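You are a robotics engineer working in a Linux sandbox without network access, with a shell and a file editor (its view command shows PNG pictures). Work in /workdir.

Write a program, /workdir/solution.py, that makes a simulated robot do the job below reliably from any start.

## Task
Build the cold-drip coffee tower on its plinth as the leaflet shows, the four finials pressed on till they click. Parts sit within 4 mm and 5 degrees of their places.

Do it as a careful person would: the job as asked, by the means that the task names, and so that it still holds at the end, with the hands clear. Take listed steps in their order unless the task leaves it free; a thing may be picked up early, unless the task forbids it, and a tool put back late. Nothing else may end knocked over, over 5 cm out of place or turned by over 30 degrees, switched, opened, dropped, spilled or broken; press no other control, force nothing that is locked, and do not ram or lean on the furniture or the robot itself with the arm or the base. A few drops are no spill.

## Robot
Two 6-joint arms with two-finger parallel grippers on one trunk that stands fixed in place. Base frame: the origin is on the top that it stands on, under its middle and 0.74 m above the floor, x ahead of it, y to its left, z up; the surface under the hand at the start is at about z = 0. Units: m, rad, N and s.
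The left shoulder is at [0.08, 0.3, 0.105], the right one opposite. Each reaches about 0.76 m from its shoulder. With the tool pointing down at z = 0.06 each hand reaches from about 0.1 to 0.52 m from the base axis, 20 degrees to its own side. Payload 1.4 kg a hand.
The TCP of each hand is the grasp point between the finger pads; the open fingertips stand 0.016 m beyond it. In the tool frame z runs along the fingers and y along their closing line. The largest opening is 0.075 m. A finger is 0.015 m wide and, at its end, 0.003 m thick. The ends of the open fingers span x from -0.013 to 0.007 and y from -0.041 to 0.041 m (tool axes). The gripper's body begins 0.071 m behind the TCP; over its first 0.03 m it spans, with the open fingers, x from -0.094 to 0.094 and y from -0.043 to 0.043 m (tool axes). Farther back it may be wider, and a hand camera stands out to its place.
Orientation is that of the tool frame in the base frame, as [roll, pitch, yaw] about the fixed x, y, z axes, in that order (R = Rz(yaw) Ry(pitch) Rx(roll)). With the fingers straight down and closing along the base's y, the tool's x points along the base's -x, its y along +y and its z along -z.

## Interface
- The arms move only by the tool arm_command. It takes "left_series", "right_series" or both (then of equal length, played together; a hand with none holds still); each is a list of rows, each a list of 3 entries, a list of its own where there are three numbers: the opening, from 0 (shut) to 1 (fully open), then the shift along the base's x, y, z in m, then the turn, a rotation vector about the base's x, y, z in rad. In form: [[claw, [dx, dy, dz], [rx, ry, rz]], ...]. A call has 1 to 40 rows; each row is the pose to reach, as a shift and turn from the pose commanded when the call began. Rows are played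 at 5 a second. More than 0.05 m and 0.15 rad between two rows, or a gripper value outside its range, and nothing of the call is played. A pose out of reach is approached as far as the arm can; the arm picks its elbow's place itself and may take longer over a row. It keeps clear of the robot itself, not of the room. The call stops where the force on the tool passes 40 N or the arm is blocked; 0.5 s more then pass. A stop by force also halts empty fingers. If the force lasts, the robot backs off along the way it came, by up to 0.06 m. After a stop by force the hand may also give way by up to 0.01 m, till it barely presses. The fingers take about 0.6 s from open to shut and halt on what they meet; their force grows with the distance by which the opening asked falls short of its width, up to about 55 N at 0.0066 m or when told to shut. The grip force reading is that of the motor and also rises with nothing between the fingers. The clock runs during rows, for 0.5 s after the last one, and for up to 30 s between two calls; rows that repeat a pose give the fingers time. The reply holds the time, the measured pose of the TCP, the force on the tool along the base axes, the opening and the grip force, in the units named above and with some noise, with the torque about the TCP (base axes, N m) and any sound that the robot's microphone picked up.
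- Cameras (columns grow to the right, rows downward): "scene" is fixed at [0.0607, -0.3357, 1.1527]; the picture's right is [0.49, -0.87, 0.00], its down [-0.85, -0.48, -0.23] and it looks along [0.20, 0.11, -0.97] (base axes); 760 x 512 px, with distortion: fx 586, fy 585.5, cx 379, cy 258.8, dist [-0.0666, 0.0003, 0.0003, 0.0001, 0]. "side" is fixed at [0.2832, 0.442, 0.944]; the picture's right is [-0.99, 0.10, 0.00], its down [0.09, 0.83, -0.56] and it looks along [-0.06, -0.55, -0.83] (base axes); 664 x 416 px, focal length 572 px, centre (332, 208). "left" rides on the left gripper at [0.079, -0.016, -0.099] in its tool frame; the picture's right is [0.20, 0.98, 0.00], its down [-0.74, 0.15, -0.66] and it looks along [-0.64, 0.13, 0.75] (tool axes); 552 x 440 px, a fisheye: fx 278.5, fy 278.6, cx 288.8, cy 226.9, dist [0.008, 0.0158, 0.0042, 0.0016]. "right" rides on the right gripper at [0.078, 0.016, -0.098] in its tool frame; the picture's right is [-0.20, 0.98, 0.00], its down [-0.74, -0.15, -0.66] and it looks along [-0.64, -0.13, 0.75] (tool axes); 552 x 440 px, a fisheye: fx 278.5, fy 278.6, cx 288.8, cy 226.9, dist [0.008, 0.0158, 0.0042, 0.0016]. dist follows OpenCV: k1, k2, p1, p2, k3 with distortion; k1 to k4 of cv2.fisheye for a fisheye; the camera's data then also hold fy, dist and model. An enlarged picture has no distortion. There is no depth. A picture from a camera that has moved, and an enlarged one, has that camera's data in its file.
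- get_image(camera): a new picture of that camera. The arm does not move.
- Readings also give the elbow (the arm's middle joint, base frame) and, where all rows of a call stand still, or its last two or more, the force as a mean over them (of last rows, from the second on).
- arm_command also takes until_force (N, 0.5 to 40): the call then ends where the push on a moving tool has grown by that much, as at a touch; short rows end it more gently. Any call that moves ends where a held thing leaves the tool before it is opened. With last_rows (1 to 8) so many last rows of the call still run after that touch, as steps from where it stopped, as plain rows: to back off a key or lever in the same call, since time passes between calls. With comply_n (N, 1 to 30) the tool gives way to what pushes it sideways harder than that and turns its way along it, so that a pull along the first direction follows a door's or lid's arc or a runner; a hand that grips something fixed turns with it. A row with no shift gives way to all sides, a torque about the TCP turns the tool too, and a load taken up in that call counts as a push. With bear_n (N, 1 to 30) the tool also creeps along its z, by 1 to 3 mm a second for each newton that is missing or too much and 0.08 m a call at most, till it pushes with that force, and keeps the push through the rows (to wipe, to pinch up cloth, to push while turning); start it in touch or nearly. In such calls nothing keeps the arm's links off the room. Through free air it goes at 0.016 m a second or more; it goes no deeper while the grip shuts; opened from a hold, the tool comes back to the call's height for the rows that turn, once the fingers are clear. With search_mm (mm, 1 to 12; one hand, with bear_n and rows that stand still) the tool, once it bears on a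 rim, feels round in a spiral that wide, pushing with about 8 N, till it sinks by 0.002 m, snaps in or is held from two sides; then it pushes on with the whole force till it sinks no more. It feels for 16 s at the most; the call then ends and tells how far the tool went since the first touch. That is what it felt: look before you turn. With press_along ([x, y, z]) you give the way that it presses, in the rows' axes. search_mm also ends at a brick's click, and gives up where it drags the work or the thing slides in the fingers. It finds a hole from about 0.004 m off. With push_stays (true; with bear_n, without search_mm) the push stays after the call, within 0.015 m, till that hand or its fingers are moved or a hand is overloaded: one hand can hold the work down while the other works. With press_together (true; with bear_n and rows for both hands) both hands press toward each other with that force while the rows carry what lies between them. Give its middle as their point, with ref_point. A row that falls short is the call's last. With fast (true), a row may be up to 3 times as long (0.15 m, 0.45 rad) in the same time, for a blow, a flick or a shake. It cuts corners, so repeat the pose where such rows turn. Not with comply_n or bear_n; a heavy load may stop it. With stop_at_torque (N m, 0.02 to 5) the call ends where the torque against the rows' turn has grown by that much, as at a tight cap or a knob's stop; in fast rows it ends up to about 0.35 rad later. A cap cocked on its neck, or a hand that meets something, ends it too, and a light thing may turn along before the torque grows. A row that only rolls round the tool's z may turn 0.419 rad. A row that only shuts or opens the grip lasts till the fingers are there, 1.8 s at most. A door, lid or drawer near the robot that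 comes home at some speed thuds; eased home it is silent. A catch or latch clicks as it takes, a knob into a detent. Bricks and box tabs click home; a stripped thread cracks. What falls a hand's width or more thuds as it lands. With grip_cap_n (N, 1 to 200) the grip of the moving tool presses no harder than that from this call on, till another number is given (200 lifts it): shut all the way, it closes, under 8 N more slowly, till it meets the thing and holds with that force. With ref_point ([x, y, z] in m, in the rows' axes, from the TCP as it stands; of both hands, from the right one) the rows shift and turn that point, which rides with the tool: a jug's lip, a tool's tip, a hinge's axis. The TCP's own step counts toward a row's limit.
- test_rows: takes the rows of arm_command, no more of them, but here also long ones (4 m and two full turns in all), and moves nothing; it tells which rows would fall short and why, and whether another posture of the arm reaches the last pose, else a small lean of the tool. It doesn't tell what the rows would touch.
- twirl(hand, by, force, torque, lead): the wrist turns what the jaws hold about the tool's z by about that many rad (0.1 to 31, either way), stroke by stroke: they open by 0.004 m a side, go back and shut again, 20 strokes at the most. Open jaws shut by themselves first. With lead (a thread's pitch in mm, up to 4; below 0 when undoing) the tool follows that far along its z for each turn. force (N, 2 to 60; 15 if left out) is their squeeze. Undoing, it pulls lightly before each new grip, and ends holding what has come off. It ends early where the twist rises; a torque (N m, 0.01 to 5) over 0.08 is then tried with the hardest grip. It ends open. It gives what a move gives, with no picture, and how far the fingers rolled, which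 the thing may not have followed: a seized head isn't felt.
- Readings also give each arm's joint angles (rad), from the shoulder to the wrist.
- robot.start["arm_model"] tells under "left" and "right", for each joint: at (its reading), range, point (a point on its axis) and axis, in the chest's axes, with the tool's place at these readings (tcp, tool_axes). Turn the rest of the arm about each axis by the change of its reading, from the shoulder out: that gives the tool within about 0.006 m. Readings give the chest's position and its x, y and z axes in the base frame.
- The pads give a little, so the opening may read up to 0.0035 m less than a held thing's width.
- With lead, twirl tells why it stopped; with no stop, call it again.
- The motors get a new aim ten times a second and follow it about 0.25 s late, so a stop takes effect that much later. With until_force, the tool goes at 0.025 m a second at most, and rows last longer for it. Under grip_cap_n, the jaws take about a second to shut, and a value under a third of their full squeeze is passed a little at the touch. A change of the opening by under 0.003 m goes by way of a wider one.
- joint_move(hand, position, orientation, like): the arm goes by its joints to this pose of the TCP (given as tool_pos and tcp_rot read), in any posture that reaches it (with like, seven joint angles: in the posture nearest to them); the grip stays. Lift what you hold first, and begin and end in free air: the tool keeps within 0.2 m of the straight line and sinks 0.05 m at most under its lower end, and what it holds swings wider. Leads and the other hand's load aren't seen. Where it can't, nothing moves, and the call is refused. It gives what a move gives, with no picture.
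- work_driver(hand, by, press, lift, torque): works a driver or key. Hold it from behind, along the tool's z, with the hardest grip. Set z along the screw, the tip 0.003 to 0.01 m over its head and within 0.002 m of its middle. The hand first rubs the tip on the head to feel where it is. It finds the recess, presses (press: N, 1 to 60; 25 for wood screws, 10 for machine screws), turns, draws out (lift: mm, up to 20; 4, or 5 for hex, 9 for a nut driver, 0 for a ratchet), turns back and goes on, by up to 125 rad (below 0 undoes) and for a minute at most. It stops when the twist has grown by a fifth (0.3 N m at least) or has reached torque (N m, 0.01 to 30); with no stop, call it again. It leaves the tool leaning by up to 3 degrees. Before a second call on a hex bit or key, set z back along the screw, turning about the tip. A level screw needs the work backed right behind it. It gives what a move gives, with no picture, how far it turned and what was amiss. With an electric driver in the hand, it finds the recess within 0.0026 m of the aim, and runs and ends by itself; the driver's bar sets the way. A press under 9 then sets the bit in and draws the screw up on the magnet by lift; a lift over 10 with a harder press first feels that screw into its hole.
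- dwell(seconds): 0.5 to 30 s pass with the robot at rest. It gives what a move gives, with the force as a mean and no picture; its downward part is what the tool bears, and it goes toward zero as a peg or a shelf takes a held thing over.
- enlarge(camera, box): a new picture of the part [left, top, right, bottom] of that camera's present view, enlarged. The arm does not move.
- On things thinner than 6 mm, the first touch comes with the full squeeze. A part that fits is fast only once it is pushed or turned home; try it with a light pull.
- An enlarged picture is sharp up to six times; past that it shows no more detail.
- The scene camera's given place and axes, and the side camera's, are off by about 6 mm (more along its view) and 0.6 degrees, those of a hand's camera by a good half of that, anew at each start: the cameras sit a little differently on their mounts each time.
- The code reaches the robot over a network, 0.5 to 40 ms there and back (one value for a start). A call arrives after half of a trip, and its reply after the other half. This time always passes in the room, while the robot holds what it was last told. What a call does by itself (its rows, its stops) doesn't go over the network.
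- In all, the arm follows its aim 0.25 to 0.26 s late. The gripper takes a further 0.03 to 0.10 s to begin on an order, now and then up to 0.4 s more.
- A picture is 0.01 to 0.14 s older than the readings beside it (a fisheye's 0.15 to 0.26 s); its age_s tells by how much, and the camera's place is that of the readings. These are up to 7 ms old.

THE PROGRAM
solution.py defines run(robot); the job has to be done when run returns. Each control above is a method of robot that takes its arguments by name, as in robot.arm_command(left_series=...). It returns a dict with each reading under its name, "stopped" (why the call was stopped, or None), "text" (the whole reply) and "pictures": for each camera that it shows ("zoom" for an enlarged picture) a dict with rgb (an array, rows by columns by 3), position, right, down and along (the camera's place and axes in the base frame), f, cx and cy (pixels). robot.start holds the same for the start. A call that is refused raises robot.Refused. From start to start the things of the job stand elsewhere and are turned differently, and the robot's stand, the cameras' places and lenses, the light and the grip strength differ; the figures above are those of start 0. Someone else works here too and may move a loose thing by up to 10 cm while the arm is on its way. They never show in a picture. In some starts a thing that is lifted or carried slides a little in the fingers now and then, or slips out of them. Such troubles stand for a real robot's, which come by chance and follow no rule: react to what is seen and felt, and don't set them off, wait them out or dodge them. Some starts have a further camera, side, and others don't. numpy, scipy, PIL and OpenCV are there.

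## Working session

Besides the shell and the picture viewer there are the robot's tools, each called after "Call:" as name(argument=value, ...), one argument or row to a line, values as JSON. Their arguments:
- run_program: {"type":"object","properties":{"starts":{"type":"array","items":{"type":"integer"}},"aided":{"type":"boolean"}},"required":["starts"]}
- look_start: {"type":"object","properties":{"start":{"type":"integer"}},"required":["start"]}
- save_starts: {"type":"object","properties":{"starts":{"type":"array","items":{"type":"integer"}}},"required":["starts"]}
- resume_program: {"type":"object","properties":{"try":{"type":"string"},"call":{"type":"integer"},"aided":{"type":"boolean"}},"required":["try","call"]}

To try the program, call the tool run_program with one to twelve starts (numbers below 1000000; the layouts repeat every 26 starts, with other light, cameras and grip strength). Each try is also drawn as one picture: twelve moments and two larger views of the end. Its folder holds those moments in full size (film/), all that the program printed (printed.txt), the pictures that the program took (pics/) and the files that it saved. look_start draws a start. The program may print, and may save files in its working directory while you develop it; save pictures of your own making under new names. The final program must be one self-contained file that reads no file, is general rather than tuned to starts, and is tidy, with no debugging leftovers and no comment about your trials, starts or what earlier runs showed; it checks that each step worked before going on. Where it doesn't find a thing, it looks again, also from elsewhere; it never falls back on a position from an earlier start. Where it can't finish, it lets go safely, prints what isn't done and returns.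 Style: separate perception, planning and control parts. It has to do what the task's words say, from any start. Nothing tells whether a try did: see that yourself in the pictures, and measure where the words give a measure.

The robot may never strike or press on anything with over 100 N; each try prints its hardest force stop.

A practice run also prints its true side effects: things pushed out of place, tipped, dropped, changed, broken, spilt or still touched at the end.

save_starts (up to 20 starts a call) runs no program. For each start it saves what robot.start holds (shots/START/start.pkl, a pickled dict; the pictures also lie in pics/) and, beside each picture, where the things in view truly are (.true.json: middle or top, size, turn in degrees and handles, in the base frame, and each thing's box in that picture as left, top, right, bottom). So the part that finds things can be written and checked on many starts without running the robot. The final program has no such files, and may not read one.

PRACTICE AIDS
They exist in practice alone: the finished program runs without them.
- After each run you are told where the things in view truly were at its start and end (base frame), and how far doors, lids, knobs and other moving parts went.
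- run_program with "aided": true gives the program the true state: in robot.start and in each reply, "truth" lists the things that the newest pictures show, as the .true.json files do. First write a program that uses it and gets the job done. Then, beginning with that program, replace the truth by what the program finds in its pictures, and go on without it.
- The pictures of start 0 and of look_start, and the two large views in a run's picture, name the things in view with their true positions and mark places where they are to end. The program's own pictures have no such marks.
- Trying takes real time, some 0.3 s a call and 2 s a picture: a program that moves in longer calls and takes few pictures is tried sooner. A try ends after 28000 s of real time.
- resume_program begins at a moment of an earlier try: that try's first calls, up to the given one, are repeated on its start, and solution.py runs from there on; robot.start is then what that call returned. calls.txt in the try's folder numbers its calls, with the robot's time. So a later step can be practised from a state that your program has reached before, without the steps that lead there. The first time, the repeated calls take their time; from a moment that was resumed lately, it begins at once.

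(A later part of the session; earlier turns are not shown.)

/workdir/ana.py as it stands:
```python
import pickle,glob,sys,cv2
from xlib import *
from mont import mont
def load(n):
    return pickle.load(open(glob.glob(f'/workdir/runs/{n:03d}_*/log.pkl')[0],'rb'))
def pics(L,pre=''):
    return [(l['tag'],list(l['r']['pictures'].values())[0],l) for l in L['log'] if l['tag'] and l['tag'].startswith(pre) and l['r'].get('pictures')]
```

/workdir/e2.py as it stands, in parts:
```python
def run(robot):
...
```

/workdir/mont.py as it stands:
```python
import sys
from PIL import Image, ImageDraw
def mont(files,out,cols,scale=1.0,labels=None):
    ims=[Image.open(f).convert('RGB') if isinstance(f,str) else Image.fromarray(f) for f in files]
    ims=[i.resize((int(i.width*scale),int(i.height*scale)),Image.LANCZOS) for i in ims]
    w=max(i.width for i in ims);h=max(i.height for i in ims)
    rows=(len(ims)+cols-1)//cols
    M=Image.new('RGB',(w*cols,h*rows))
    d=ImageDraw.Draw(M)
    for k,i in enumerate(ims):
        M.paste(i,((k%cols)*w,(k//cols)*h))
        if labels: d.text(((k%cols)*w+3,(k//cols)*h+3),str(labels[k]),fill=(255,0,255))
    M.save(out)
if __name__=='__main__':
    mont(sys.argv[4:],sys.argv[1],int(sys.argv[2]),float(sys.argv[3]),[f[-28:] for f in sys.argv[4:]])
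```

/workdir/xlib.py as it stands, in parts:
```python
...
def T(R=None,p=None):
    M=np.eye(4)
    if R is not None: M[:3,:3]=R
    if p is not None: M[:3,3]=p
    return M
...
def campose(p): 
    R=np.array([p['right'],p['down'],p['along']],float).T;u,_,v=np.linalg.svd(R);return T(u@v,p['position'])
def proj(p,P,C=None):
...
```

View /workdir/v/a.png

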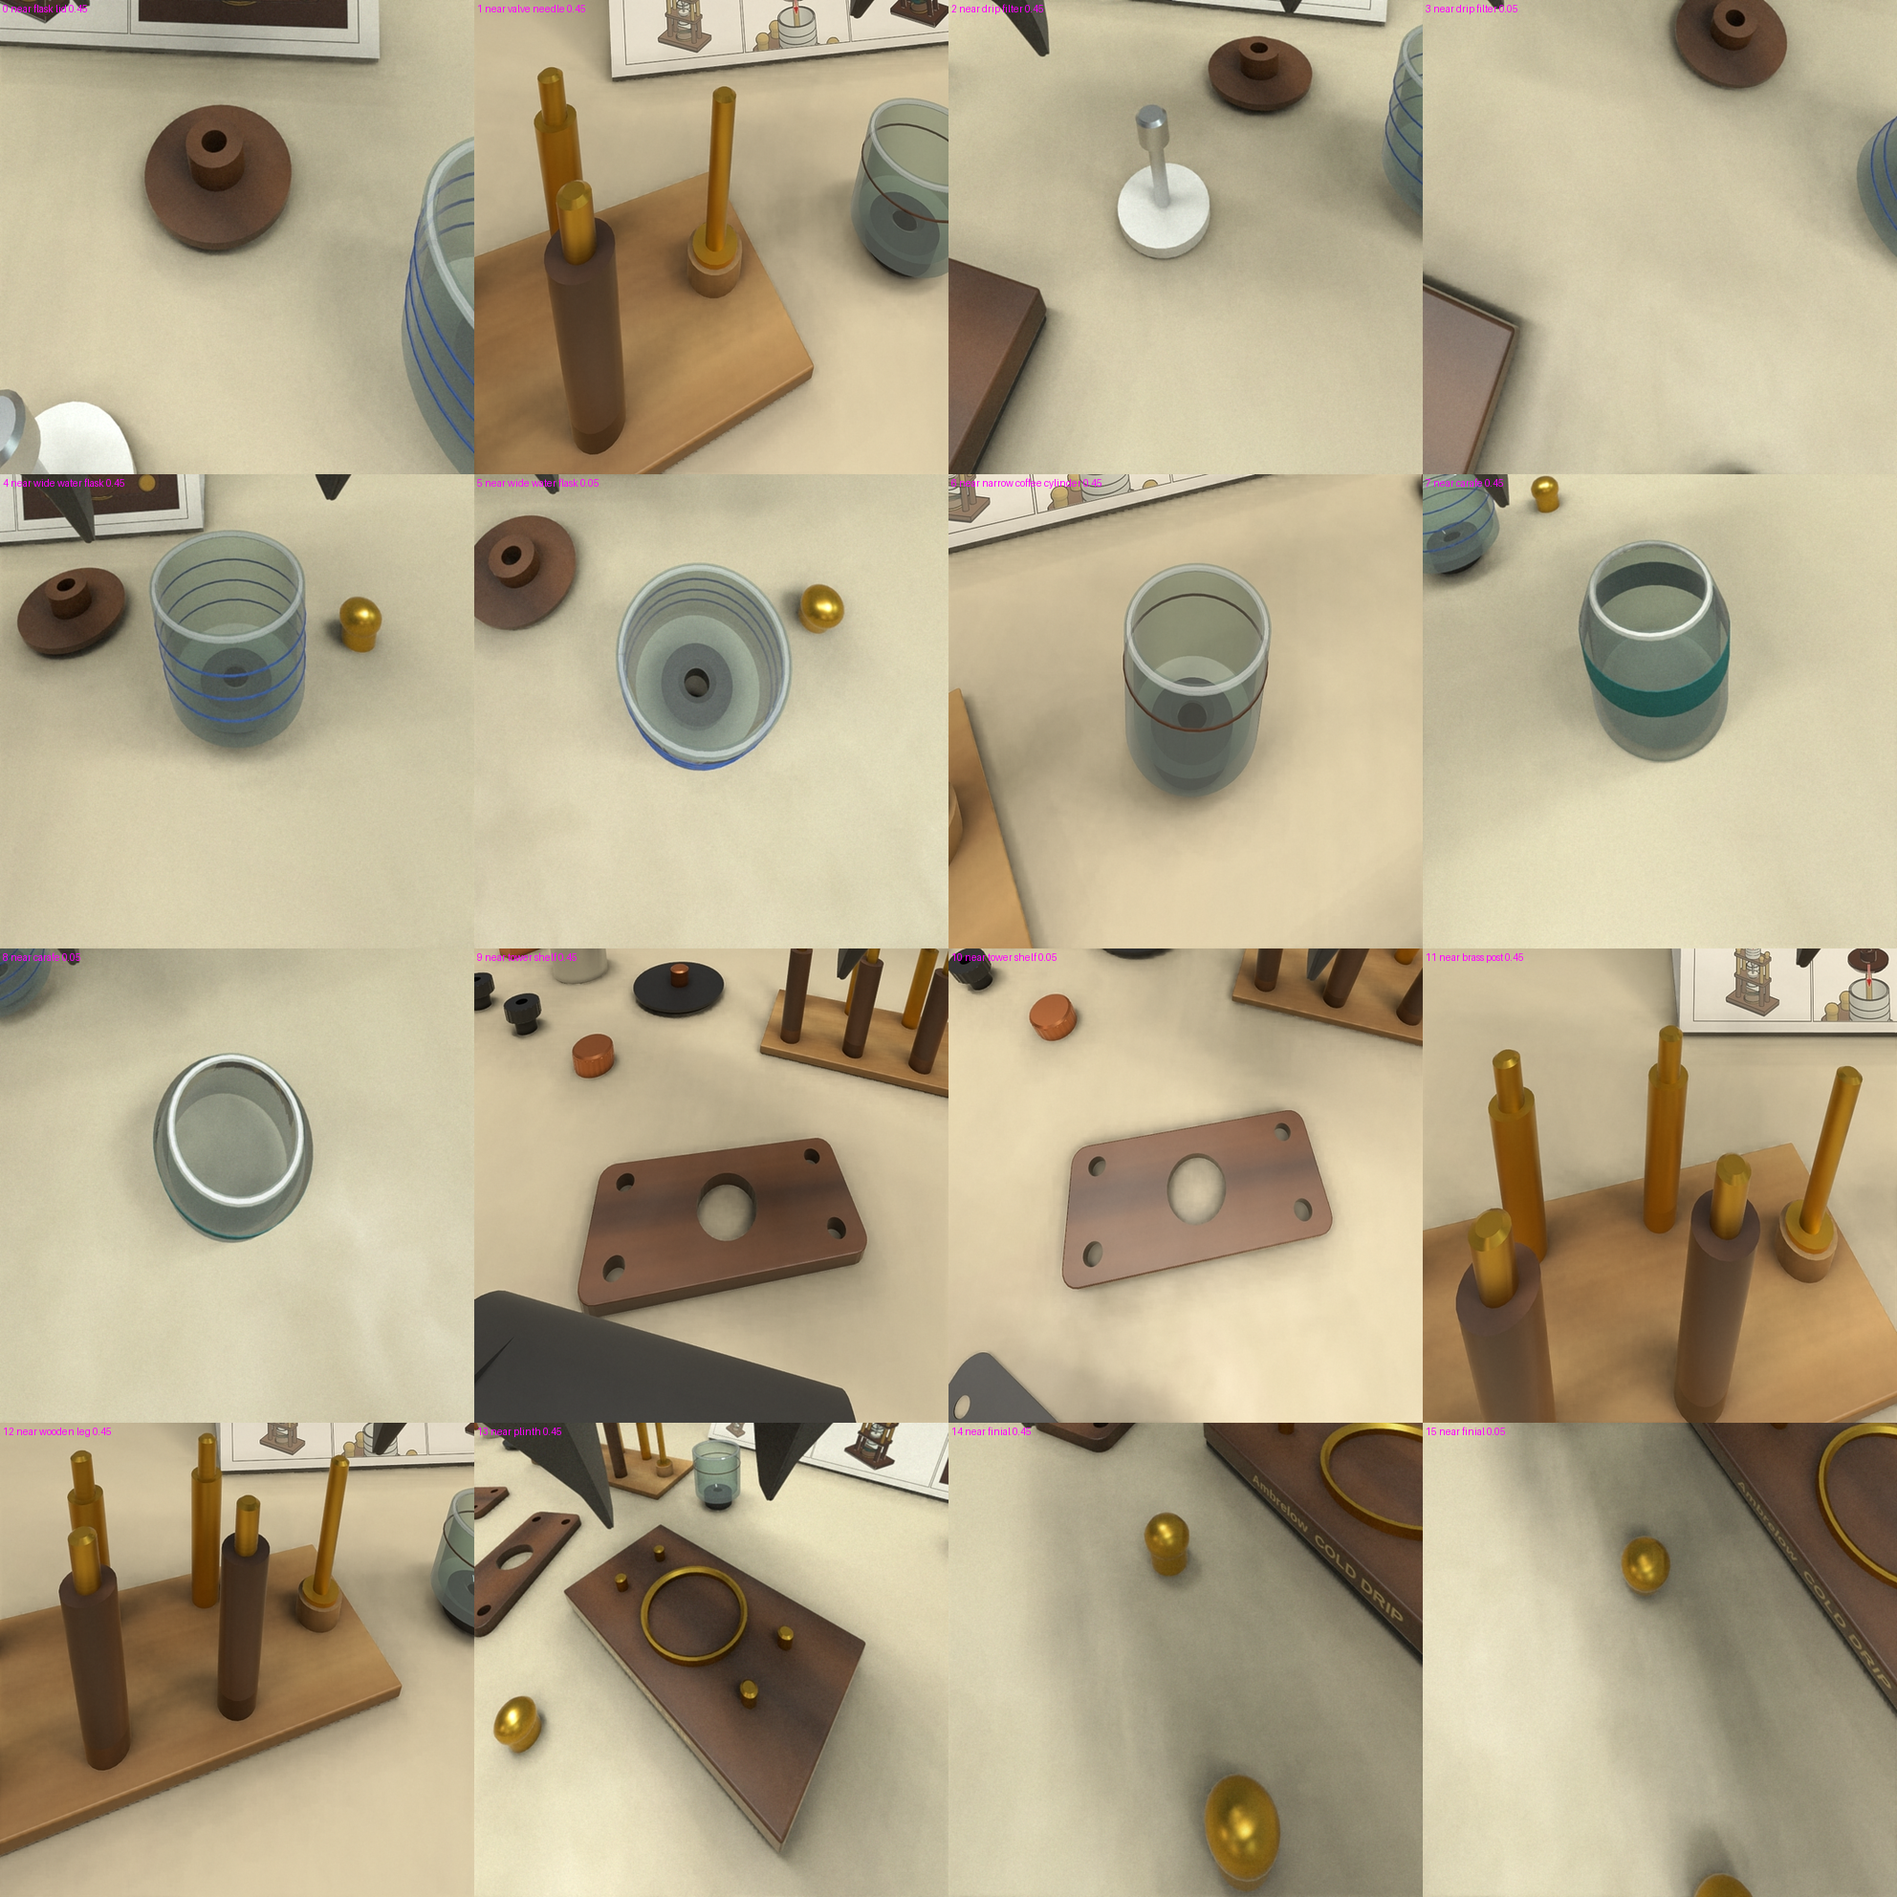

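View /workdir/v/b.png

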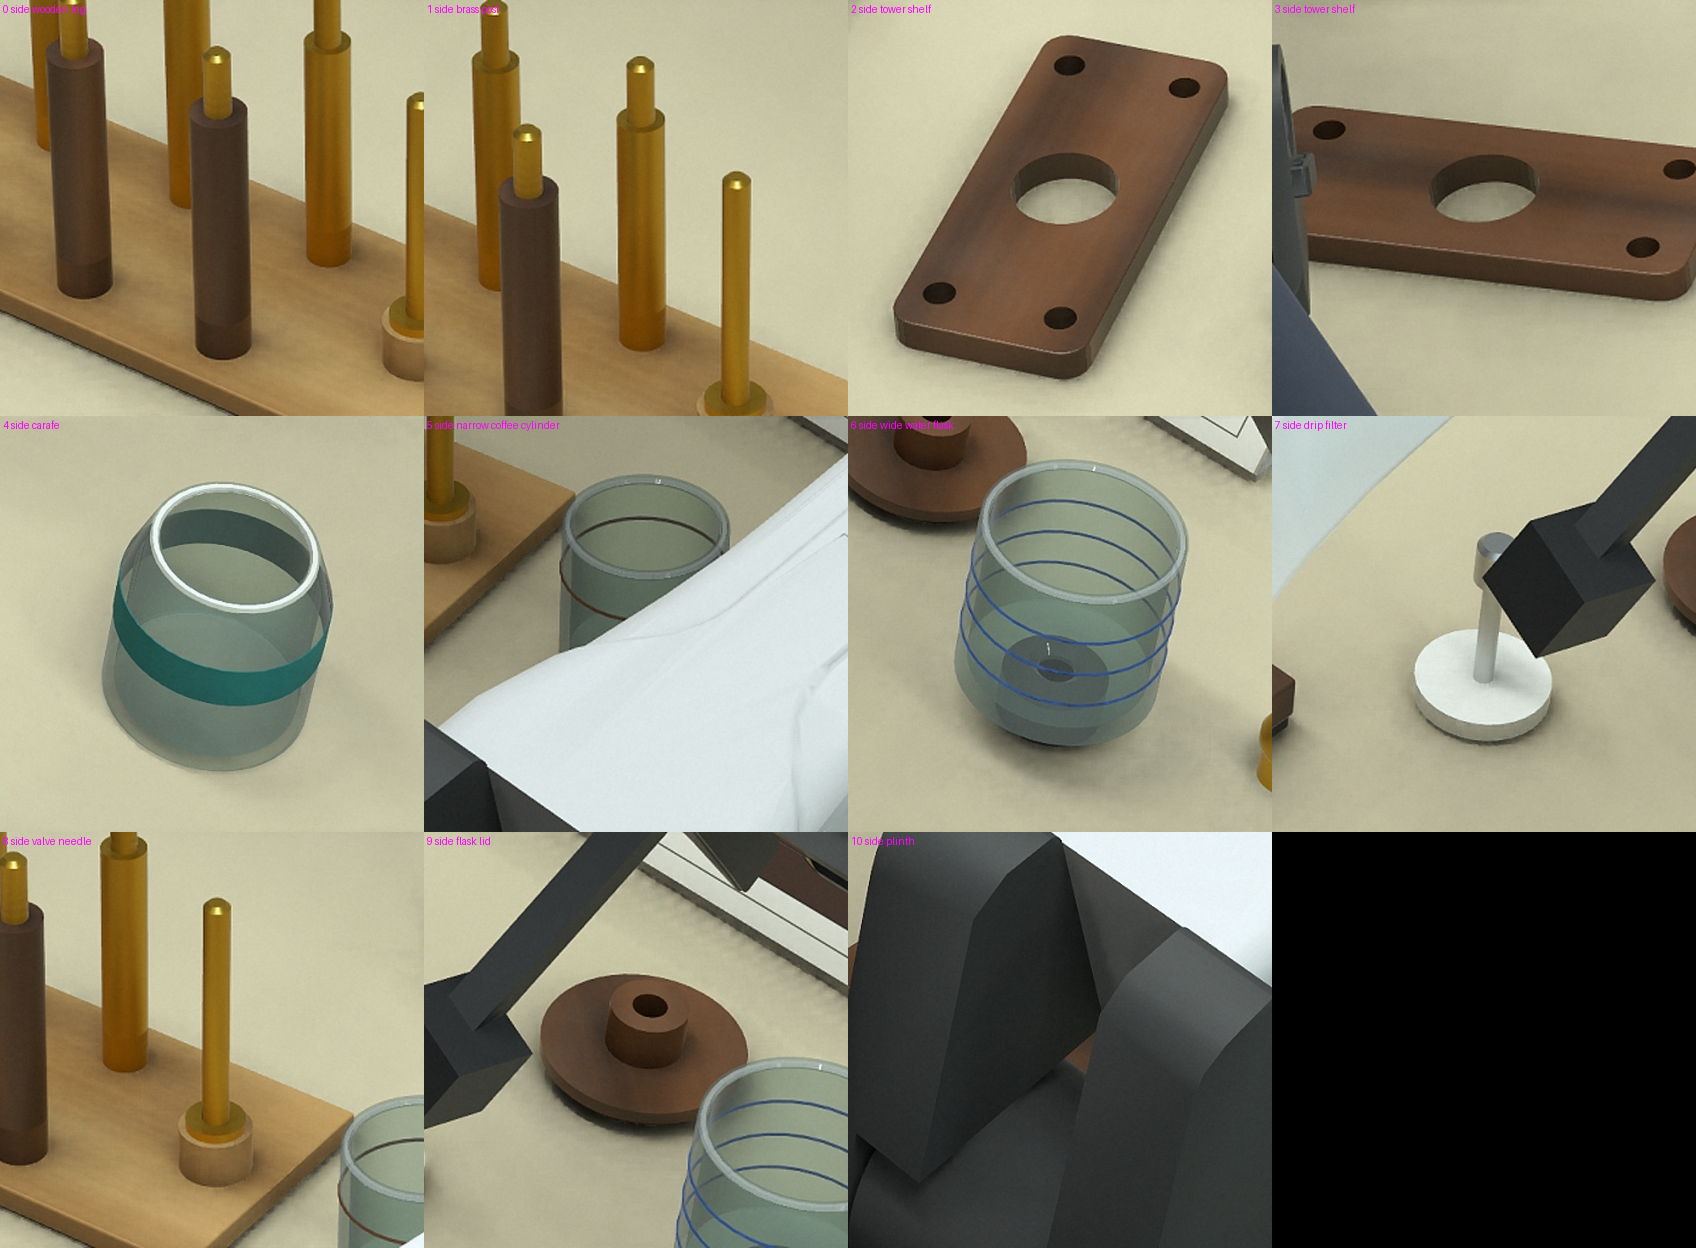

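```bash
cd /workdir; python3 - <<'E'
from ana import *
import json
def back(p,u,z):
    C=campose(p);d=C[:3,:3]@[(u[0]-p['cx'])/p['f'],(u[1]-p['cy'])/p['f'],1];return C[:3,3]+d*(z-C[2,3])/d[2]
p=json.load(open('runs/002_start8/pics/007_zoom.json'))
c=np.array([back(p,u,0.018) for u in [(265,26),(641,298),(489,509),(109,229)]]);print(c.mean(0),[np.linalg.norm(c[i]-c[i-1]) for i in range(4)],np.degrees(np.arctan2(*(c[1]-c[0])[1::-1])))
c=np.array([back(p,u,0.028) for u in [(288,133),(523,304),(464,384),(229,212)]]);print(c.mean(0),[np.linalg.norm(c[i]-c[i-1]) for i in range(4)])
print(np.linalg.norm(back(p,(283,260),.022)-back(p,(467,260),.022)),np.linalg.norm(back(p,(289,260),.022)-back(p,(461,260),.022)))
p=json.load(open('runs/002_start8/pics/008_zoom.json'))
c=np.array([back(p,u,0.008) for u in [(102,260),(611,489),(697,312)]]);print(c,[np.linalg.norm(c[i]-c[i-1]) for i in range(3)])
print(np.array([back(p,u,0.114) for u in [(117,145),(232,196),(348,248),(466,300)]]), back(p,(613,303),.104))
L=load(4);P=pics(L,'side')
# scale of the side views
tr={t['name']:t for t in L['start']['truth']}
for i,(t,p,l) in enumerate(P):
    n=t[5:]
    if n in tr:
        c=np.array(tr[n]['centre']);C=campose(p);d=(c-C[:3,3]);print(i,n,'mm/px',round(1000*(d@C[:3,2])/p['f'],4),'z px/mm',np.linalg.norm(proj(p,c+[0,0,.001])-proj(p,c)).round(3))
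E
mkdir -p src; cat > src/10_geom.py <<'E'
# ---------------------------------------------------------------- geometry

UP = np.array([0.0, 0.0, 1.0])


def rot_x(a):
    c, s = np.cos(a), np.sin(a)
    return np.array([[1, 0, 0], [0, c, -s], [0, s, c]])


def rot_y(a):
    c, s = np.cos(a), np.sin(a)
    return np.array([[c, 0, s], [0, 1, 0], [-s, 0, c]])


def rot_z(a):
    c, s = np.cos(a), np.sin(a)
    return np.array([[c, -s, 0], [s, c, 0], [0, 0, 1]])


def frame(rot=None, pos=None):
    m = np.eye(4)
    if rot is not None:
        m[:3, :3] = rot
    if pos is not None:
        m[:3, 3] = pos
    return m


def shift(x, y, z):
    return frame(pos=(x, y, z))


def inverse(m):
    return frame(m[:3, :3].T, -m[:3, :3].T @ m[:3, 3])


def apply(m, points):
    return np.asarray(points, float) @ m[:3, :3].T + m[:3, 3]


def unit(v):
    return v / np.maximum(np.linalg.norm(v, axis=-1, keepdims=True), 1e-12)


def turn(rotvec):
    return cv2.Rodrigues(np.asarray(rotvec, float))[0]


def rotvec(rot):
    return Rotation.from_matrix(rot).as_rotvec()


def moved(m, step):
    """The frame m shifted by step[:3] and turned about its own origin by step[3:], in its parent's axes."""
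    return frame(turn(step[3:]) @ m[:3, :3], m[:3, 3] + step[:3])


def step_between(a, b):
    """The step for which moved(a, step) is b."""
    return np.r_[b[:3, 3] - a[:3, 3], rotvec(b[:3, :3] @ a[:3, :3].T)]


def yaw_of(m):
    return np.arctan2(m[1, 0], m[0, 0])


def lean_of(m):
    return np.arccos(np.clip(m[2, 2], -1, 1))


def wrap(angle, period=2 * np.pi):
    return (angle + period / 2) % period - period / 2


def aligning(a, b):
    """The least rotation that takes the direction a to the direction b."""
    axis = np.cross(a, b)
    return turn(unit(axis) * np.arctan2(np.linalg.norm(axis), np.dot(a, b)))
E
cat > src/20_solids.py <<'E'
# ---------------------------------------------------------------- solids and their outlines

class Lathe:
    """A solid of revolution about z. The profile lists (radius, height) in mm, with the material to its left."""

    def __init__(self, profile, at=(0, 0), clear=False, plain=()):
        self.profile = np.array(profile, float) / 1000
        self.at = np.array([at[0], at[1], 0]) / 1000
        self.clear = clear
        self.plain = plain
        self.run = np.diff(self.profile, axis=0)
        self.normal = unit(self.run[:, ::-1] * [1, -1])

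    def outline(self, eye):
        """Points and tangents of the creases and the silhouette as seen from eye, and which of them face it."""
        eye = eye - self.at
        found = [self._crease(i, eye) for i in range(1, len(self.profile) - 1)
                 if i not in self.plain and self.normal[i - 1] @ self.normal[i] < 0.85]
        found += [self._silhouette(i, eye) for i in range(len(self.run)) if abs(self.normal[i, 0]) > 0.1]
        points, tangents, facing = (np.concatenate(x) for x in zip(*found))
        return points + self.at, tangents, facing

    def _crease(self, i, eye):
        radius, height = self.profile[i]
        radial = circle(24 if radius < 0.006 else 40 if radius < 0.012 else 80)
        points = radius * radial + height * UP
        faces = [np.sum((n[0] * radial + n[1] * UP) * unit(eye - points), axis=1) > 0.02
                 for n in self.normal[i - 1:i + 1]]
        convex = self.run[i - 1, 0] * self.run[i, 1] > self.run[i - 1, 1] * self.run[i, 0]
        return points, np.cross(UP, radial), faces[0] | faces[1] if convex or self.clear else faces[0] & faces[1]

    def _silhouette(self, i, eye):
        (nr, nz), count = self.normal[i], max(1, int(np.hypot(*self.run[i]) / 0.0015))
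        radius, height = (self.profile[i] + np.outer((np.arange(count) + 0.5) / count, self.run[i])).T
        cosine = (nr * radius[0] + nz * (height[0] - eye[2])) / (nr * max(np.hypot(eye[0], eye[1]), 1e-6))
        sides = np.arctan2(eye[1], eye[0]) + np.array([1, -1]) * np.arccos(np.clip(cosine, -1, 1))
        radial = np.repeat(np.c_[np.cos(sides), np.sin(sides), [0, 0]], count, axis=0)
        points = np.tile(radius, 2)[:, None] * radial + np.tile(height, 2)[:, None] * UP
        tangents = unit(np.cross(nr * radial + nz * UP, eye - points))
        return points, tangents, np.full(2 * count, abs(cosine) < 1 and nr > 0)

    def hides(self, points, eye):
        if self.clear:
            return np.zeros(len(points), bool)
        start, ray = sight_lines(points - self.at, eye - self.at)
        (r0, z0), (dr, dz) = self.profile[:-1].T[:, :, None], self.run.T[:, :, None]
        dz = np.where(np.abs(dz) < 1e-6, 1e-6, dz)
        base, slope = r0 + dr / dz * (start[:, 2] - z0), dr / dz * ray[:, 2]
        a = np.sum(ray[:, :2] ** 2, axis=1) - slope ** 2
        b = np.sum(start[:, :2] * ray[:, :2], axis=1) - base * slope
        c = np.sum(start[:, :2] ** 2, axis=1) - base ** 2
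        with np.errstate(invalid="ignore", divide="ignore"):
            t = (-b + np.array([1, -1])[:, None, None] * np.sqrt(b * b - a * c)) / a
            along = (start[:, 2] + t * ray[:, 2] - z0) / dz
            return np.any((t > 0) & (t < 1) & (along > 0) & (along < 1), axis=(0, 1))


class Ring:
    """A level circle drawn on glass: the border of a band or, with a thickness, both sides of a bead."""

    def __init__(self, radius, height, thickness=0.0):
        self.radius, self.height, self.thickness = radius / 1000, height / 1000, thickness / 1000

    def outline(self, eye):
        radial = circle(64)
        points, tangents = self.radius * radial + self.height * UP, np.cross(UP, radial)
        if self.thickness:
            aside = unit(np.cross(tangents, eye - points)) * self.thickness / 2
            points, tangents = np.r_[points + aside, points - aside], np.r_[tangents, tangents]
        return points, tangents, np.ones(len(points), bool)

    def hides(self, points, eye):
        return np.zeros(len(points), bool)


class Slab:
    """A board with rounded corners and through holes (x, y, radius), all in mm."""

    def __init__(self, length, width, bottom, top, corner=0.0, holes=()):
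        self.half = np.array([length, width]) / 2000
        self.levels = np.array([bottom, top]) / 1000
        self.holes = np.array(holes, float).reshape(-1, 3) / 1000
        rim, outward = [], []
        for k in range(4):
            out, along = rot_z(k * np.pi / 2)[:, :2].T
            depth, reach = np.abs(np.array([out[:2], along[:2]])) @ (self.half - corner / 1000)
            offsets = np.linspace(-1, 1, int(reach / 0.001) + 2)[1:-1] * reach
            bend = np.linspace(0, np.pi / 2, int(corner) + 2)[1:-1]
            fan = np.outer(np.cos(bend), out) + np.outer(np.sin(bend), along)
            rim += [(depth + corner / 1000) * out + np.outer(offsets, along),
                    depth * out + reach * along + fan * corner / 1000]
            outward += [np.tile(out, (len(offsets), 1)), fan]
        for x, y, radius in self.holes:
            radial = circle(24 if radius < 0.006 else 56)
            rim.append([x, y, 0] + radius * radial)
            outward.append(-radial)
        self.rim, self.outward = np.concatenate(rim), np.concatenate(outward)

    def outline(self, eye):
        wall = np.sum(self.outward * (eye - self.rim), axis=1) > 0
        points = np.r_[self.rim + self.levels[0] * UP, self.rim + self.levels[1] * UP]
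        facing = np.r_[wall | (eye[2] < self.levels[0]), wall | (eye[2] > self.levels[1])]
        return points, np.tile(np.cross(UP, self.outward), (2, 1)), facing

    def hides(self, points, eye):
        start, ray = sight_lines(points, eye)
        ray = np.where(np.abs(ray) < 1e-9, 1e-9, ray)
        lower, upper = np.r_[-self.half, self.levels[0]], np.r_[self.half, self.levels[1]]
        t = np.sort([(lower - start) / ray, (upper - start) / ray], axis=0)
        enter, leave = np.maximum(t[0].max(axis=1), 0), np.minimum(t[1].min(axis=1), 1)
        hidden = leave > enter
        for x, y, radius in self.holes:
            ends = [np.linalg.norm((start + s[:, None] * ray)[:, :2] - [x, y], axis=1) for s in (enter, leave)]
            hidden &= np.maximum(*ends) > radius
        return hidden


class Hull:
    """The convex hull of some corners (mm); it only hides what lies behind it."""

    def __init__(self, corners):
        self.planes = np.unique(ConvexHull(np.array(corners, float) / 1000).equations.round(6), axis=0)

    def hides(self, points, eye):
        start, ray = sight_lines(points, eye)
        gap, rate = start @ self.planes[:, :3].T + self.planes[:, 3], ray @ self.planes[:, :3].T
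        t = -gap / np.where(np.abs(rate) < 1e-9, 1e-9, rate)
        return np.where(rate > -1e-9, t, 1).min(axis=1).clip(max=1) > np.where(rate < 0, t, 0).max(axis=1).clip(0)


def circle(count):
    angles = (np.arange(count) + 0.5) * 2 * np.pi / count
    return np.c_[np.cos(angles), np.sin(angles), np.zeros(count)]


def sight_lines(points, eye):
    """Segments (start, vector) to the eye that begin just clear of the points' own surface."""
    start = points + unit(eye - points) * 0.0012
    return start, eye - start


def dome(radius, height, first, last, count):
    """Profile points on a sphere about the given height, between two latitudes in degrees."""
    return [(radius * np.cos(a), height + radius * np.sin(a)) for a in np.radians(np.linspace(first, last, count))]
E
```

```text
[ 0.2712 -0.0124  0.018 ] [np.float64(0.09484328873082509), np.float64(0.16854204155484995), np.float64(0.09439546319981691), np.float64(0.1688112117064742)] -89.85798330635231
[ 0.2713 -0.0118  0.028 ] [np.float64(0.03607056244259432), np.float64(0.10410367429882289), np.float64(0.03590288299541964), np.float64(0.10369886077422315)]
0.06626908389074197 0.061947187115258553
[[0.3103 0.3695 0.008 ]
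 [0.3609 0.1272 0.008 ]
 [0.4484 0.1456 0.008 ]] [np.float64(0.26301372357914493), np.float64(0.2474703555836297), np.float64(0.08942724988021943)]
[[0.3298 0.3523 0.114 ]
 [0.3403 0.3019 0.114 ]
 [0.3507 0.2514 0.114 ]
 [0.3615 0.2008 0.114 ]] [0.3986 0.1559 0.104 ]
0 wooden leg mm/px 0.2914 z px/mm 2.777
1 brass post mm/px 0.2907 z px/mm 2.815
2 tower shelf mm/px 0.3074 z px/mm 2.581
3 tower shelf mm/px 0.2838 z px/mm 2.796
4 carafe mm/px 0.2764 z px/mm 2.426
5 narrow coffee cylinder mm/px 0.2898 z px/mm 2.694
6 wide water flask mm/px 0.2815 z px/mm 2.583
7 drip filter mm/px 0.2834 z px/mm 2.596
8 valve needle mm/px 0.2909 z px/mm 2.768
9 flask lid mm/px 0.2825 z px/mm 2.65
```

```bash
cd /workdir; cat > src/00_head.py <<'E'
"""Builds the cold-drip coffee tower on its plinth, step by step as the leaflet shows."""

import itertools
from dataclasses import dataclass, field

import cv2
import numpy as np
from scipy.spatial import ConvexHull
from scipy.spatial.transform import Rotation
E
cat > src/30_view.py <<'E'
# ---------------------------------------------------------------- perception: pictures and outline fitting

class View:
    """One picture with its lens. Points are given in the camera's own frame."""

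    DIRECTIONS = 12

    def __init__(self, picture):
        self.rgb = np.ascontiguousarray(picture["rgb"], np.uint8)
        self.size = np.array(self.rgb.shape[1::-1])
        self.focal = np.array([picture["f"], picture.get("fy", picture["f"])], float)
        self.centre = np.array([picture["cx"], picture["cy"]], float) - 0.5
        self.model, self.dist = picture.get("model"), picture.get("dist")
        u, _, v = np.linalg.svd(np.array([picture["right"], picture["down"], picture["along"]], float).T)
        self.told_pose = frame(u @ v, picture["position"])
        self.image = cv2.GaussianBlur(np.sqrt(self.rgb.astype(np.float32) / 255 + 0.02), (0, 0), 0.7)
        self._responses = {}

    def project(self, points):
        points = np.atleast_2d(points)
        if self.model == "fisheye":
            radius = np.maximum(np.hypot(points[:, 0], points[:, 1]), 1e-9)
            angle = np.arctan2(radius, points[:, 2])
            flat = points[:, :2] * (angle * np.polyval(np.r_[self.dist[::-1], 1], angle ** 2) / radius)[:, None]
        else:
            flat = points[:, :2] / np.maximum(points[:, 2:], 1e-3)
            if self.model == "radial":
                k1, k2, p1, p2, k3 = self.dist
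                (x, y), r2 = flat.T, np.minimum(np.sum(flat ** 2, axis=1), 3.0)
                flat = flat * np.polyval([k3, k2, k1, 1], r2)[:, None]
                flat += np.c_[2 * p1 * x * y + p2 * (r2 + 2 * x * x), p1 * (r2 + 2 * y * y) + 2 * p2 * x * y]
        return flat * self.focal + self.centre

    def slopes(self, points):
        """How the pixels change with the points: an array of 2 by 3 matrices."""
        pixels = self.project(points)
        return np.stack([self.project(points + d) - pixels for d in np.eye(3) * 1e-5], axis=2) / 1e-5

    def inside(self, pixels, margin=0):
        return np.all((pixels >= margin) & (pixels <= self.size - 1 - margin), axis=-1)

    def sample(self, image, pixels):
        pixels = np.asarray(pixels, np.float32)
        return cv2.remap(image, pixels[..., 0], pixels[..., 1], cv2.INTER_LINEAR, borderMode=cv2.BORDER_REPLICATE)

    def responses(self, spread):
        """For each edge direction, a map of how near a clear edge of that direction is (0 to 1)."""
        if not self._responses:
            gx, gy = (cv2.Sobel(self.image, cv2.CV_32F, *order, scale=0.125) for order in ((1, 0), (0, 1)))
            xx, xy, yy = (cv2.GaussianBlur(np.sum(a * b, axis=2), (0, 0), 0.6) for a, b in ((gx, gx), (gx, gy), (gy, gy)))
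            angle, strength = 0.5 * np.arctan2(2 * xy, xx - yy), np.sqrt(np.hypot(xx - yy, 2 * xy))
            self.noise = max(float(np.median(strength)), 0.001)
            clear = np.clip((strength - 2 * self.noise) / (5 * self.noise + 0.012), 0, 1)
            self._responses[0] = [clear * np.clip(1.3 - 2.6 * np.abs(np.sin(angle - k * np.pi / self.DIRECTIONS)), 0, 1)
                                  for k in range(self.DIRECTIONS)]
        if spread not in self._responses:
            disc = cv2.getStructuringElement(cv2.MORPH_ELLIPSE, (2 * (spread // 2) + 1,) * 2)
            maps = [cv2.GaussianBlur(cv2.dilate(m.astype(np.float32), disc), (0, 0), 0.5 * spread)
                    for m in self._responses[0]]
            self._responses[spread] = np.pad(maps, ((0, 0), (1, 1), (1, 1)))
        return self._responses[spread]

    def support(self, pixels, normals, spread):
        """Edge response under each outline point; pixels may hold many placings of the outline."""
        direction = np.rint(np.arctan2(normals[:, 1], normals[:, 0]) / np.pi * self.DIRECTIONS).astype(int)
        index = np.clip(pixels + 1.5, 0, self.size + 1).astype(int)
        return self.responses(spread)[direction % self.DIRECTIONS, index[..., 1], index[..., 0]]

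    def nearest_edges(self, pixels, normals, reach):
        """Distance along each normal to the likeliest edge within reach, and how clear that edge is."""
        offsets = np.arange(-np.ceil(reach) - 2, np.ceil(reach) + 2.1, 0.5)
        line = pixels[:, None] + offsets[:, None] * normals[:, None]
        along = normals[:, None, ::-1] * [1, -1]
        profile = sum(self.sample(self.image, line + k * along) for k in (-1.5, 0, 1.5)) / 3
        strength = np.linalg.norm(profile[:, 2:] - profile[:, :-2], axis=2)
        before, peak, after = strength[:, :-2], strength[:, 1:-1], strength[:, 2:]
        offsets = offsets[2:-2]
        clear = np.clip((peak - 1.5 * self.noise) / (4 * self.noise + 0.008), 0, 1) * ((peak >= before) & (peak > after))
        best = np.argmax(clear * np.sqrt(peak) * np.exp(-2 * (offsets / reach) ** 2), axis=1)
        before, peak, after, clear = (x[np.arange(len(best)), best] for x in (before, peak, after, clear))
        return offsets[best] + 0.25 * (before - after) / np.minimum(before - 2 * peak + after, -1e-9), clear


@dataclass
class Outline:
    """The visible edges of a shape in one view, and how they move with a step of the shape's pose."""
    points: np.ndarray
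    pixels: np.ndarray
    normals: np.ndarray
    motion: np.ndarray


def outline_of(view, shape, pose, occluders=()):
    """Outline of a shape (a list of solids, each with its own frame) whose pose is given in the camera's frame."""
    points, tangents = [], []
    for solid, place in shape:
        if not isinstance(solid, Hull):
            place = pose @ place
            p, t, facing = solid.outline(inverse(place)[:3, 3])
            points.append(apply(place, p[facing]))
            tangents.append(t[facing] @ place[:3, :3].T)
    points, tangents = np.concatenate(points), np.concatenate(tangents)
    keep = view.inside(view.project(points), 3) & (points[:, 2] > 0.02)
    for solid, place in [(solid, pose @ place) for solid, place in shape] + list(occluders):
        back = inverse(place)
        keep[keep] = ~solid.hides(apply(back, points[keep]), back[:3, 3])
    points, slopes = points[keep], view.slopes(points[keep])
    normals = unit(np.einsum("nij,nj->ni", slopes, tangents[keep]))[:, ::-1] * [1, -1]
    motion = np.concatenate([slopes, np.cross((points - pose[:3, 3])[:, None], slopes)], axis=2)
    return Outline(points, view.project(points), normals, motion)


@dataclass
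class Fit:
    """A fitted pose in the camera's frame, what the picture alone tells of it, and the share of edges found."""
    pose: np.ndarray
    information: np.ndarray
    pull: np.ndarray
    quality: float
    count: int


def search_pose(view, shape, pose, covariance, occluders=()):
    """The pose within the prior whose outline lies best on the picture's edges, by a narrowing random search."""
    random = np.random.default_rng(0)
    values, vectors = np.linalg.eigh(covariance)
    root = vectors * np.sqrt(np.maximum(values, 1e-14))
    best, scatter, count = np.zeros((1, 6)), np.eye(6), 3000
    for _ in range(6):
        line = outline_of(view, shape, moved(pose, root @ best[0]), occluders)
        if len(line.points) < 12:
            break
        some = random.permutation(len(line.points))[:220]
        motion = (line.motion[some] @ root).astype(np.float32)
        blur = np.sqrt(np.mean(np.sum((motion @ scatter) ** 2, axis=2)))
        spread = int(2 ** np.clip(np.round(np.log2(max(blur, 1) / 2.5)), 0, 4))
        trials = np.r_[best, best[random.integers(len(best), size=count)] + random.normal(size=(count, 6)) @ scatter.T]
        pixels = line.pixels[some].astype(np.float32) + np.einsum(
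            "nij,kj->kni", motion, (trials - best[0]).astype(np.float32), optimize=True)
        scores = view.support(pixels, line.normals[some], spread).mean(axis=1) - 0.002 * np.sum(trials ** 2, axis=1)
        best = trials[np.argsort(-scores)[:40]]
        if blur < 2.0:
            break
        stiffness = np.einsum("nij,nik->jk", motion, motion) / len(motion) / (0.45 * blur) ** 2
        scatter, count = np.linalg.cholesky(np.linalg.inv(stiffness + 1.5 * np.eye(6))), 1500
    return moved(pose, root @ best[0])


def fit_pose(view, shape, pose, covariance, occluders=()):
    """Fits the shape to the picture, given a prior pose and the covariance of a step from it."""
    prior, stiffness = pose, np.linalg.inv(covariance + 1e-12 * np.eye(6))
    view.responses(1)
    pose = search_pose(view, shape, prior, covariance, occluders)
    for reach in (5.0, 4.0, 3.0, 2.0, 2.0):
        line = outline_of(view, shape, pose, occluders)
        if len(line.points) < 12:
            return Fit(prior, np.zeros((6, 6)), np.zeros(6), 0.0, 0)
        gaps, clear = view.nearest_edges(line.pixels, line.normals, reach)
        rows, off, step = np.einsum("ni,nij->nj", line.normals, line.motion), step_between(prior, pose), np.zeros(6)
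        for _ in range(4):
            weights = clear * np.clip(1 - ((gaps - rows @ step) / reach) ** 2, 0, 1) ** 2
            weights = weights * min(1.0, 120 / max(weights.sum(), 1))
            information, pull = rows.T @ (weights[:, None] * rows), rows.T @ (weights * gaps)
            step = np.linalg.solve(information + stiffness, pull - stiffness @ off)
        pose = moved(pose, step)
    found = (np.abs(gaps - rows @ step) < 1.2) * view.support(line.pixels, line.normals, 1).clip(0, 0.4) / 0.4
    return Fit(pose, information, pull - information @ step, float(found.mean()), len(gaps))
E
cat > src/25_parts.py <<'E'
def shape_of(*solids):
    return [(solid, np.eye(4)) for solid in solids]


def pin(bottom, top):
    """Profile of a chamfered brass pin."""
    return [(4, bottom), (4, top - 2), (2.4, top), (0, top)]


PINS = [(x, y) for x in (-52, 52) for y in (-18, 18)]
SHAPES = {
    "plinth": shape_of(Slab(170, 96, 4, 18),
                       Lathe([(31, 18), (33, 18), (33, 23), (31, 23), (31, 18), (33, 18)]),
                       *[Lathe([(0, 18)] + pin(18, 28), at) for at in PINS]),
    "leg": shape_of(Lathe([(0, 0), (8.5, 0), (8.5, 84)] + pin(84, 105))),
    "post": shape_of(Lathe([(0, 0), (7, 0), (7, 78)] + pin(78, 98))),
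    "shelf": shape_of(Slab(132, 58, 0, 10, 8, [(0, 0, 15.5)] + [(x, y, 4.8) for x, y in PINS])),
    "carafe": shape_of(Lathe([(0, 0), (28, 0), (28, 50), (22.5, 62), (0, 62)], clear=True, plain=(2, 3)),
                       Ring(22, 61, 2.5), Ring(28.3, 26), Ring(28.3, 38)),
    "cylinder": shape_of(Lathe([(0, 0), (14.5, 0), (14.5, 12), (0, 12)]),
                         Lathe([(0, 12), (23.5, 12), (23.5, 66), (0, 66)], clear=True, plain=(2,)),
                         Ring(22.5, 65, 2.5), Ring(23.7, 50, 1.0)),
    "flask": shape_of(Lathe([(0, 0), (14.5, 0), (14.5, 12), (0, 12)]),
                      Lathe([(0, 12), (28, 12), (28, 72), (0, 72)], clear=True, plain=(2,)),
                      Ring(27, 71, 2.5), *[Ring(28.3, z, 1.0) for z in (32, 44, 56)]),
    "filter": shape_of(Lathe([(0, 0), (19.5, 0), (19.5, 6), (3, 6), (3, 46), (6, 46), (6, 58), (4, 60), (0, 60)])),
    "needle": shape_of(Lathe([(0, 0), (4, 0), (4, 14), (9, 14), (9, 18)] + pin(18, 94))),
    "lid": shape_of(Lathe([(5, 0), (24, 0), (24, 6), (29, 6), (29, 10), (11, 10), (11, 24), (5, 24), (5, 0)])),
    "finial": shape_of(Lathe([(0, 0), (7.5, 0)] + dome(9.5, 16, -38, 90, 12), plain=(2,))),
}
E
cat > dev.py <<'E'
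import glob,pickle,sys,time,os,json
os.environ.setdefault('OMP_NUM_THREADS','1')
_src=''.join(open(f).read()+'\n\n' for f in sorted(glob.glob('/workdir/src/*.py')))
open('/workdir/v/_all.py','w').write(_src)
exec(compile(_src,'/workdir/v/_all.py','exec'))
from mont import mont
import xlib as xl
np.set_printoptions(precision=4,suppress=True,linewidth=200)
def load(n): return pickle.load(open(glob.glob(f'/workdir/runs/{n:03d}_*/log.pkl')[0],'rb'))
def pics(L,pre=''):
    return [(l['tag'],list(l['r']['pictures'].values())[0],l) for l in L['log'] if l['tag'] and l['tag'].startswith(pre) and l['r'].get('pictures')]
def draw(view,shape,pose,occ=(),im=None,col=(255,0,0),s=2,crop=False):
    if im is None: im=cv2.resize(view.rgb,None,fx=s,fy=s,interpolation=cv2.INTER_CUBIC)
    l=outline_of(view,shape,pose,occ)
    for u in (l.pixels+0.5)*s-0.5: cv2.circle(im,tuple(np.rint(u*8).astype(int).tolist()),8,col,-1,cv2.LINE_AA,3)
    if crop and len(l.pixels):
        a=np.maximum(l.pixels.min(0)*s-25,0).astype(int);b=(l.pixels.max(0)*s+25).astype(int);im=im[a[1]:b[1],a[0]:b[0]]
    return im
def cov_world(C,sig):
    R=np.kron(np.eye(2),C[:3,:3].T);return R@np.diag(np.square(sig))@R.T
E
cat > f1.py <<'E'
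from dev import *
NM={'wooden leg':'leg','brass post':'post','tower shelf':'shelf','carafe':'carafe','narrow coffee cylinder':'cylinder','wide water flask':'flask','drip filter':'filter','valve needle':'needle','flask lid':'lid'}
L=load(4)
tr=[t for t in L['start']['truth'] if not(t['name'] in('wooden leg','brass post') and t['centre'][1]>0.22)]
ims=[];lab=[]
for pre in ('side','top'):
  for (t,p,l),th in zip(pics(L,pre),tr):
    n=NM[th['name']];v=View(p);C=v.told_pose
    W=frame(rot_z(np.radians(th['yaw'])),[*th['centre'][:2],th['foot_top_z'][0]])
    t0=time.time();f=fit_pose(v,SHAPES[n],inverse(C)@W,cov_world(C,[.008,.008,.001,.005,.005,.02]))
    print(pre,n,round(f.quality,2),f.count,step_between(W,C@f.pose),round(time.time()-t0,2))
    if pre=='side' and th is not tr[3]: ims.append(draw(v,SHAPES[n],f.pose,crop=True));lab.append(n)
mont(ims,'v/a.png',5,0.8,lab)
E
python3 f1.py
```

```text
side leg 0.89 243 [ 0.004   0.0043  0.0001 -0.0006  0.0033 -0.    ] 0.27
side post 0.87 234 [ 0.0041  0.004  -0.0001 -0.0014  0.0055  0.    ] 0.17
side shelf 0.95 448 [ 0.0041  0.0043 -0.0009  0.0006 -0.0044 -0.0011] 0.18
side shelf 0.8 448 [ 0.0038  0.0057 -0.      0.0043  0.0028  0.0084] 0.16
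side carafe 0.5 376 [ 0.0029  0.0007 -0.0006 -0.0041  0.0009 -0.    ] 0.16
side cylinder 0.4 502 [ 0.0033  0.0034  0.0006 -0.0016  0.0019  0.    ] 0.15
side flask 0.64 765 [ 0.0005  0.0003  0.0015  0.0053 -0.0027 -0.    ] 0.16
side filter 0.66 276 [ 0.0039  0.0028  0.0004  0.0122 -0.0143 -0.0001] 0.15
side needle 0.69 232 [ 0.0014  0.0009  0.0009 -0.0083  0.0136  0.    ] 0.18
side lid 0.74 244 [ 0.0025  0.0011  0.0002  0.0022 -0.0005 -0.    ] 0.23
top leg 0.92 248 [ 0.0073 -0.0021 -0.0009 -0.0049 -0.0134 -0.    ] 0.32
top post 0.96 239 [ 0.0072 -0.0021 -0.0005 -0.0049 -0.0132  0.    ] 0.28
top shelf 0.83 459 [ 0.0081 -0.0033 -0.0025 -0.0023 -0.0026  0.0052] 0.27
top shelf 0.88 485 [ 0.0075 -0.003  -0.0048 -0.0136  0.0006  0.0112] 0.25
top carafe 0.61 358 [ 0.0093 -0.0021  0.0002  0.0003 -0.0031 -0.    ] 0.25
top cylinder 0.56 497 [ 0.0085 -0.0011 -0.0004  0.005  -0.011  -0.0003] 0.27
top flask 0.59 762 [ 0.0081 -0.0015  0.002  -0.0044 -0.0096 -0.0001] 0.27
top filter 0.77 257 [ 0.009  -0.0017  0.0008 -0.0065 -0.0203 -0.    ] 0.27
top needle 0.92 214 [ 0.007  -0.0026 -0.0007 -0.0079 -0.0104 -0.    ] 0.26
top lid 0.85 220 [ 0.0091 -0.0019 -0.     -0.0029 -0.0073 -0.    ] 0.31
```

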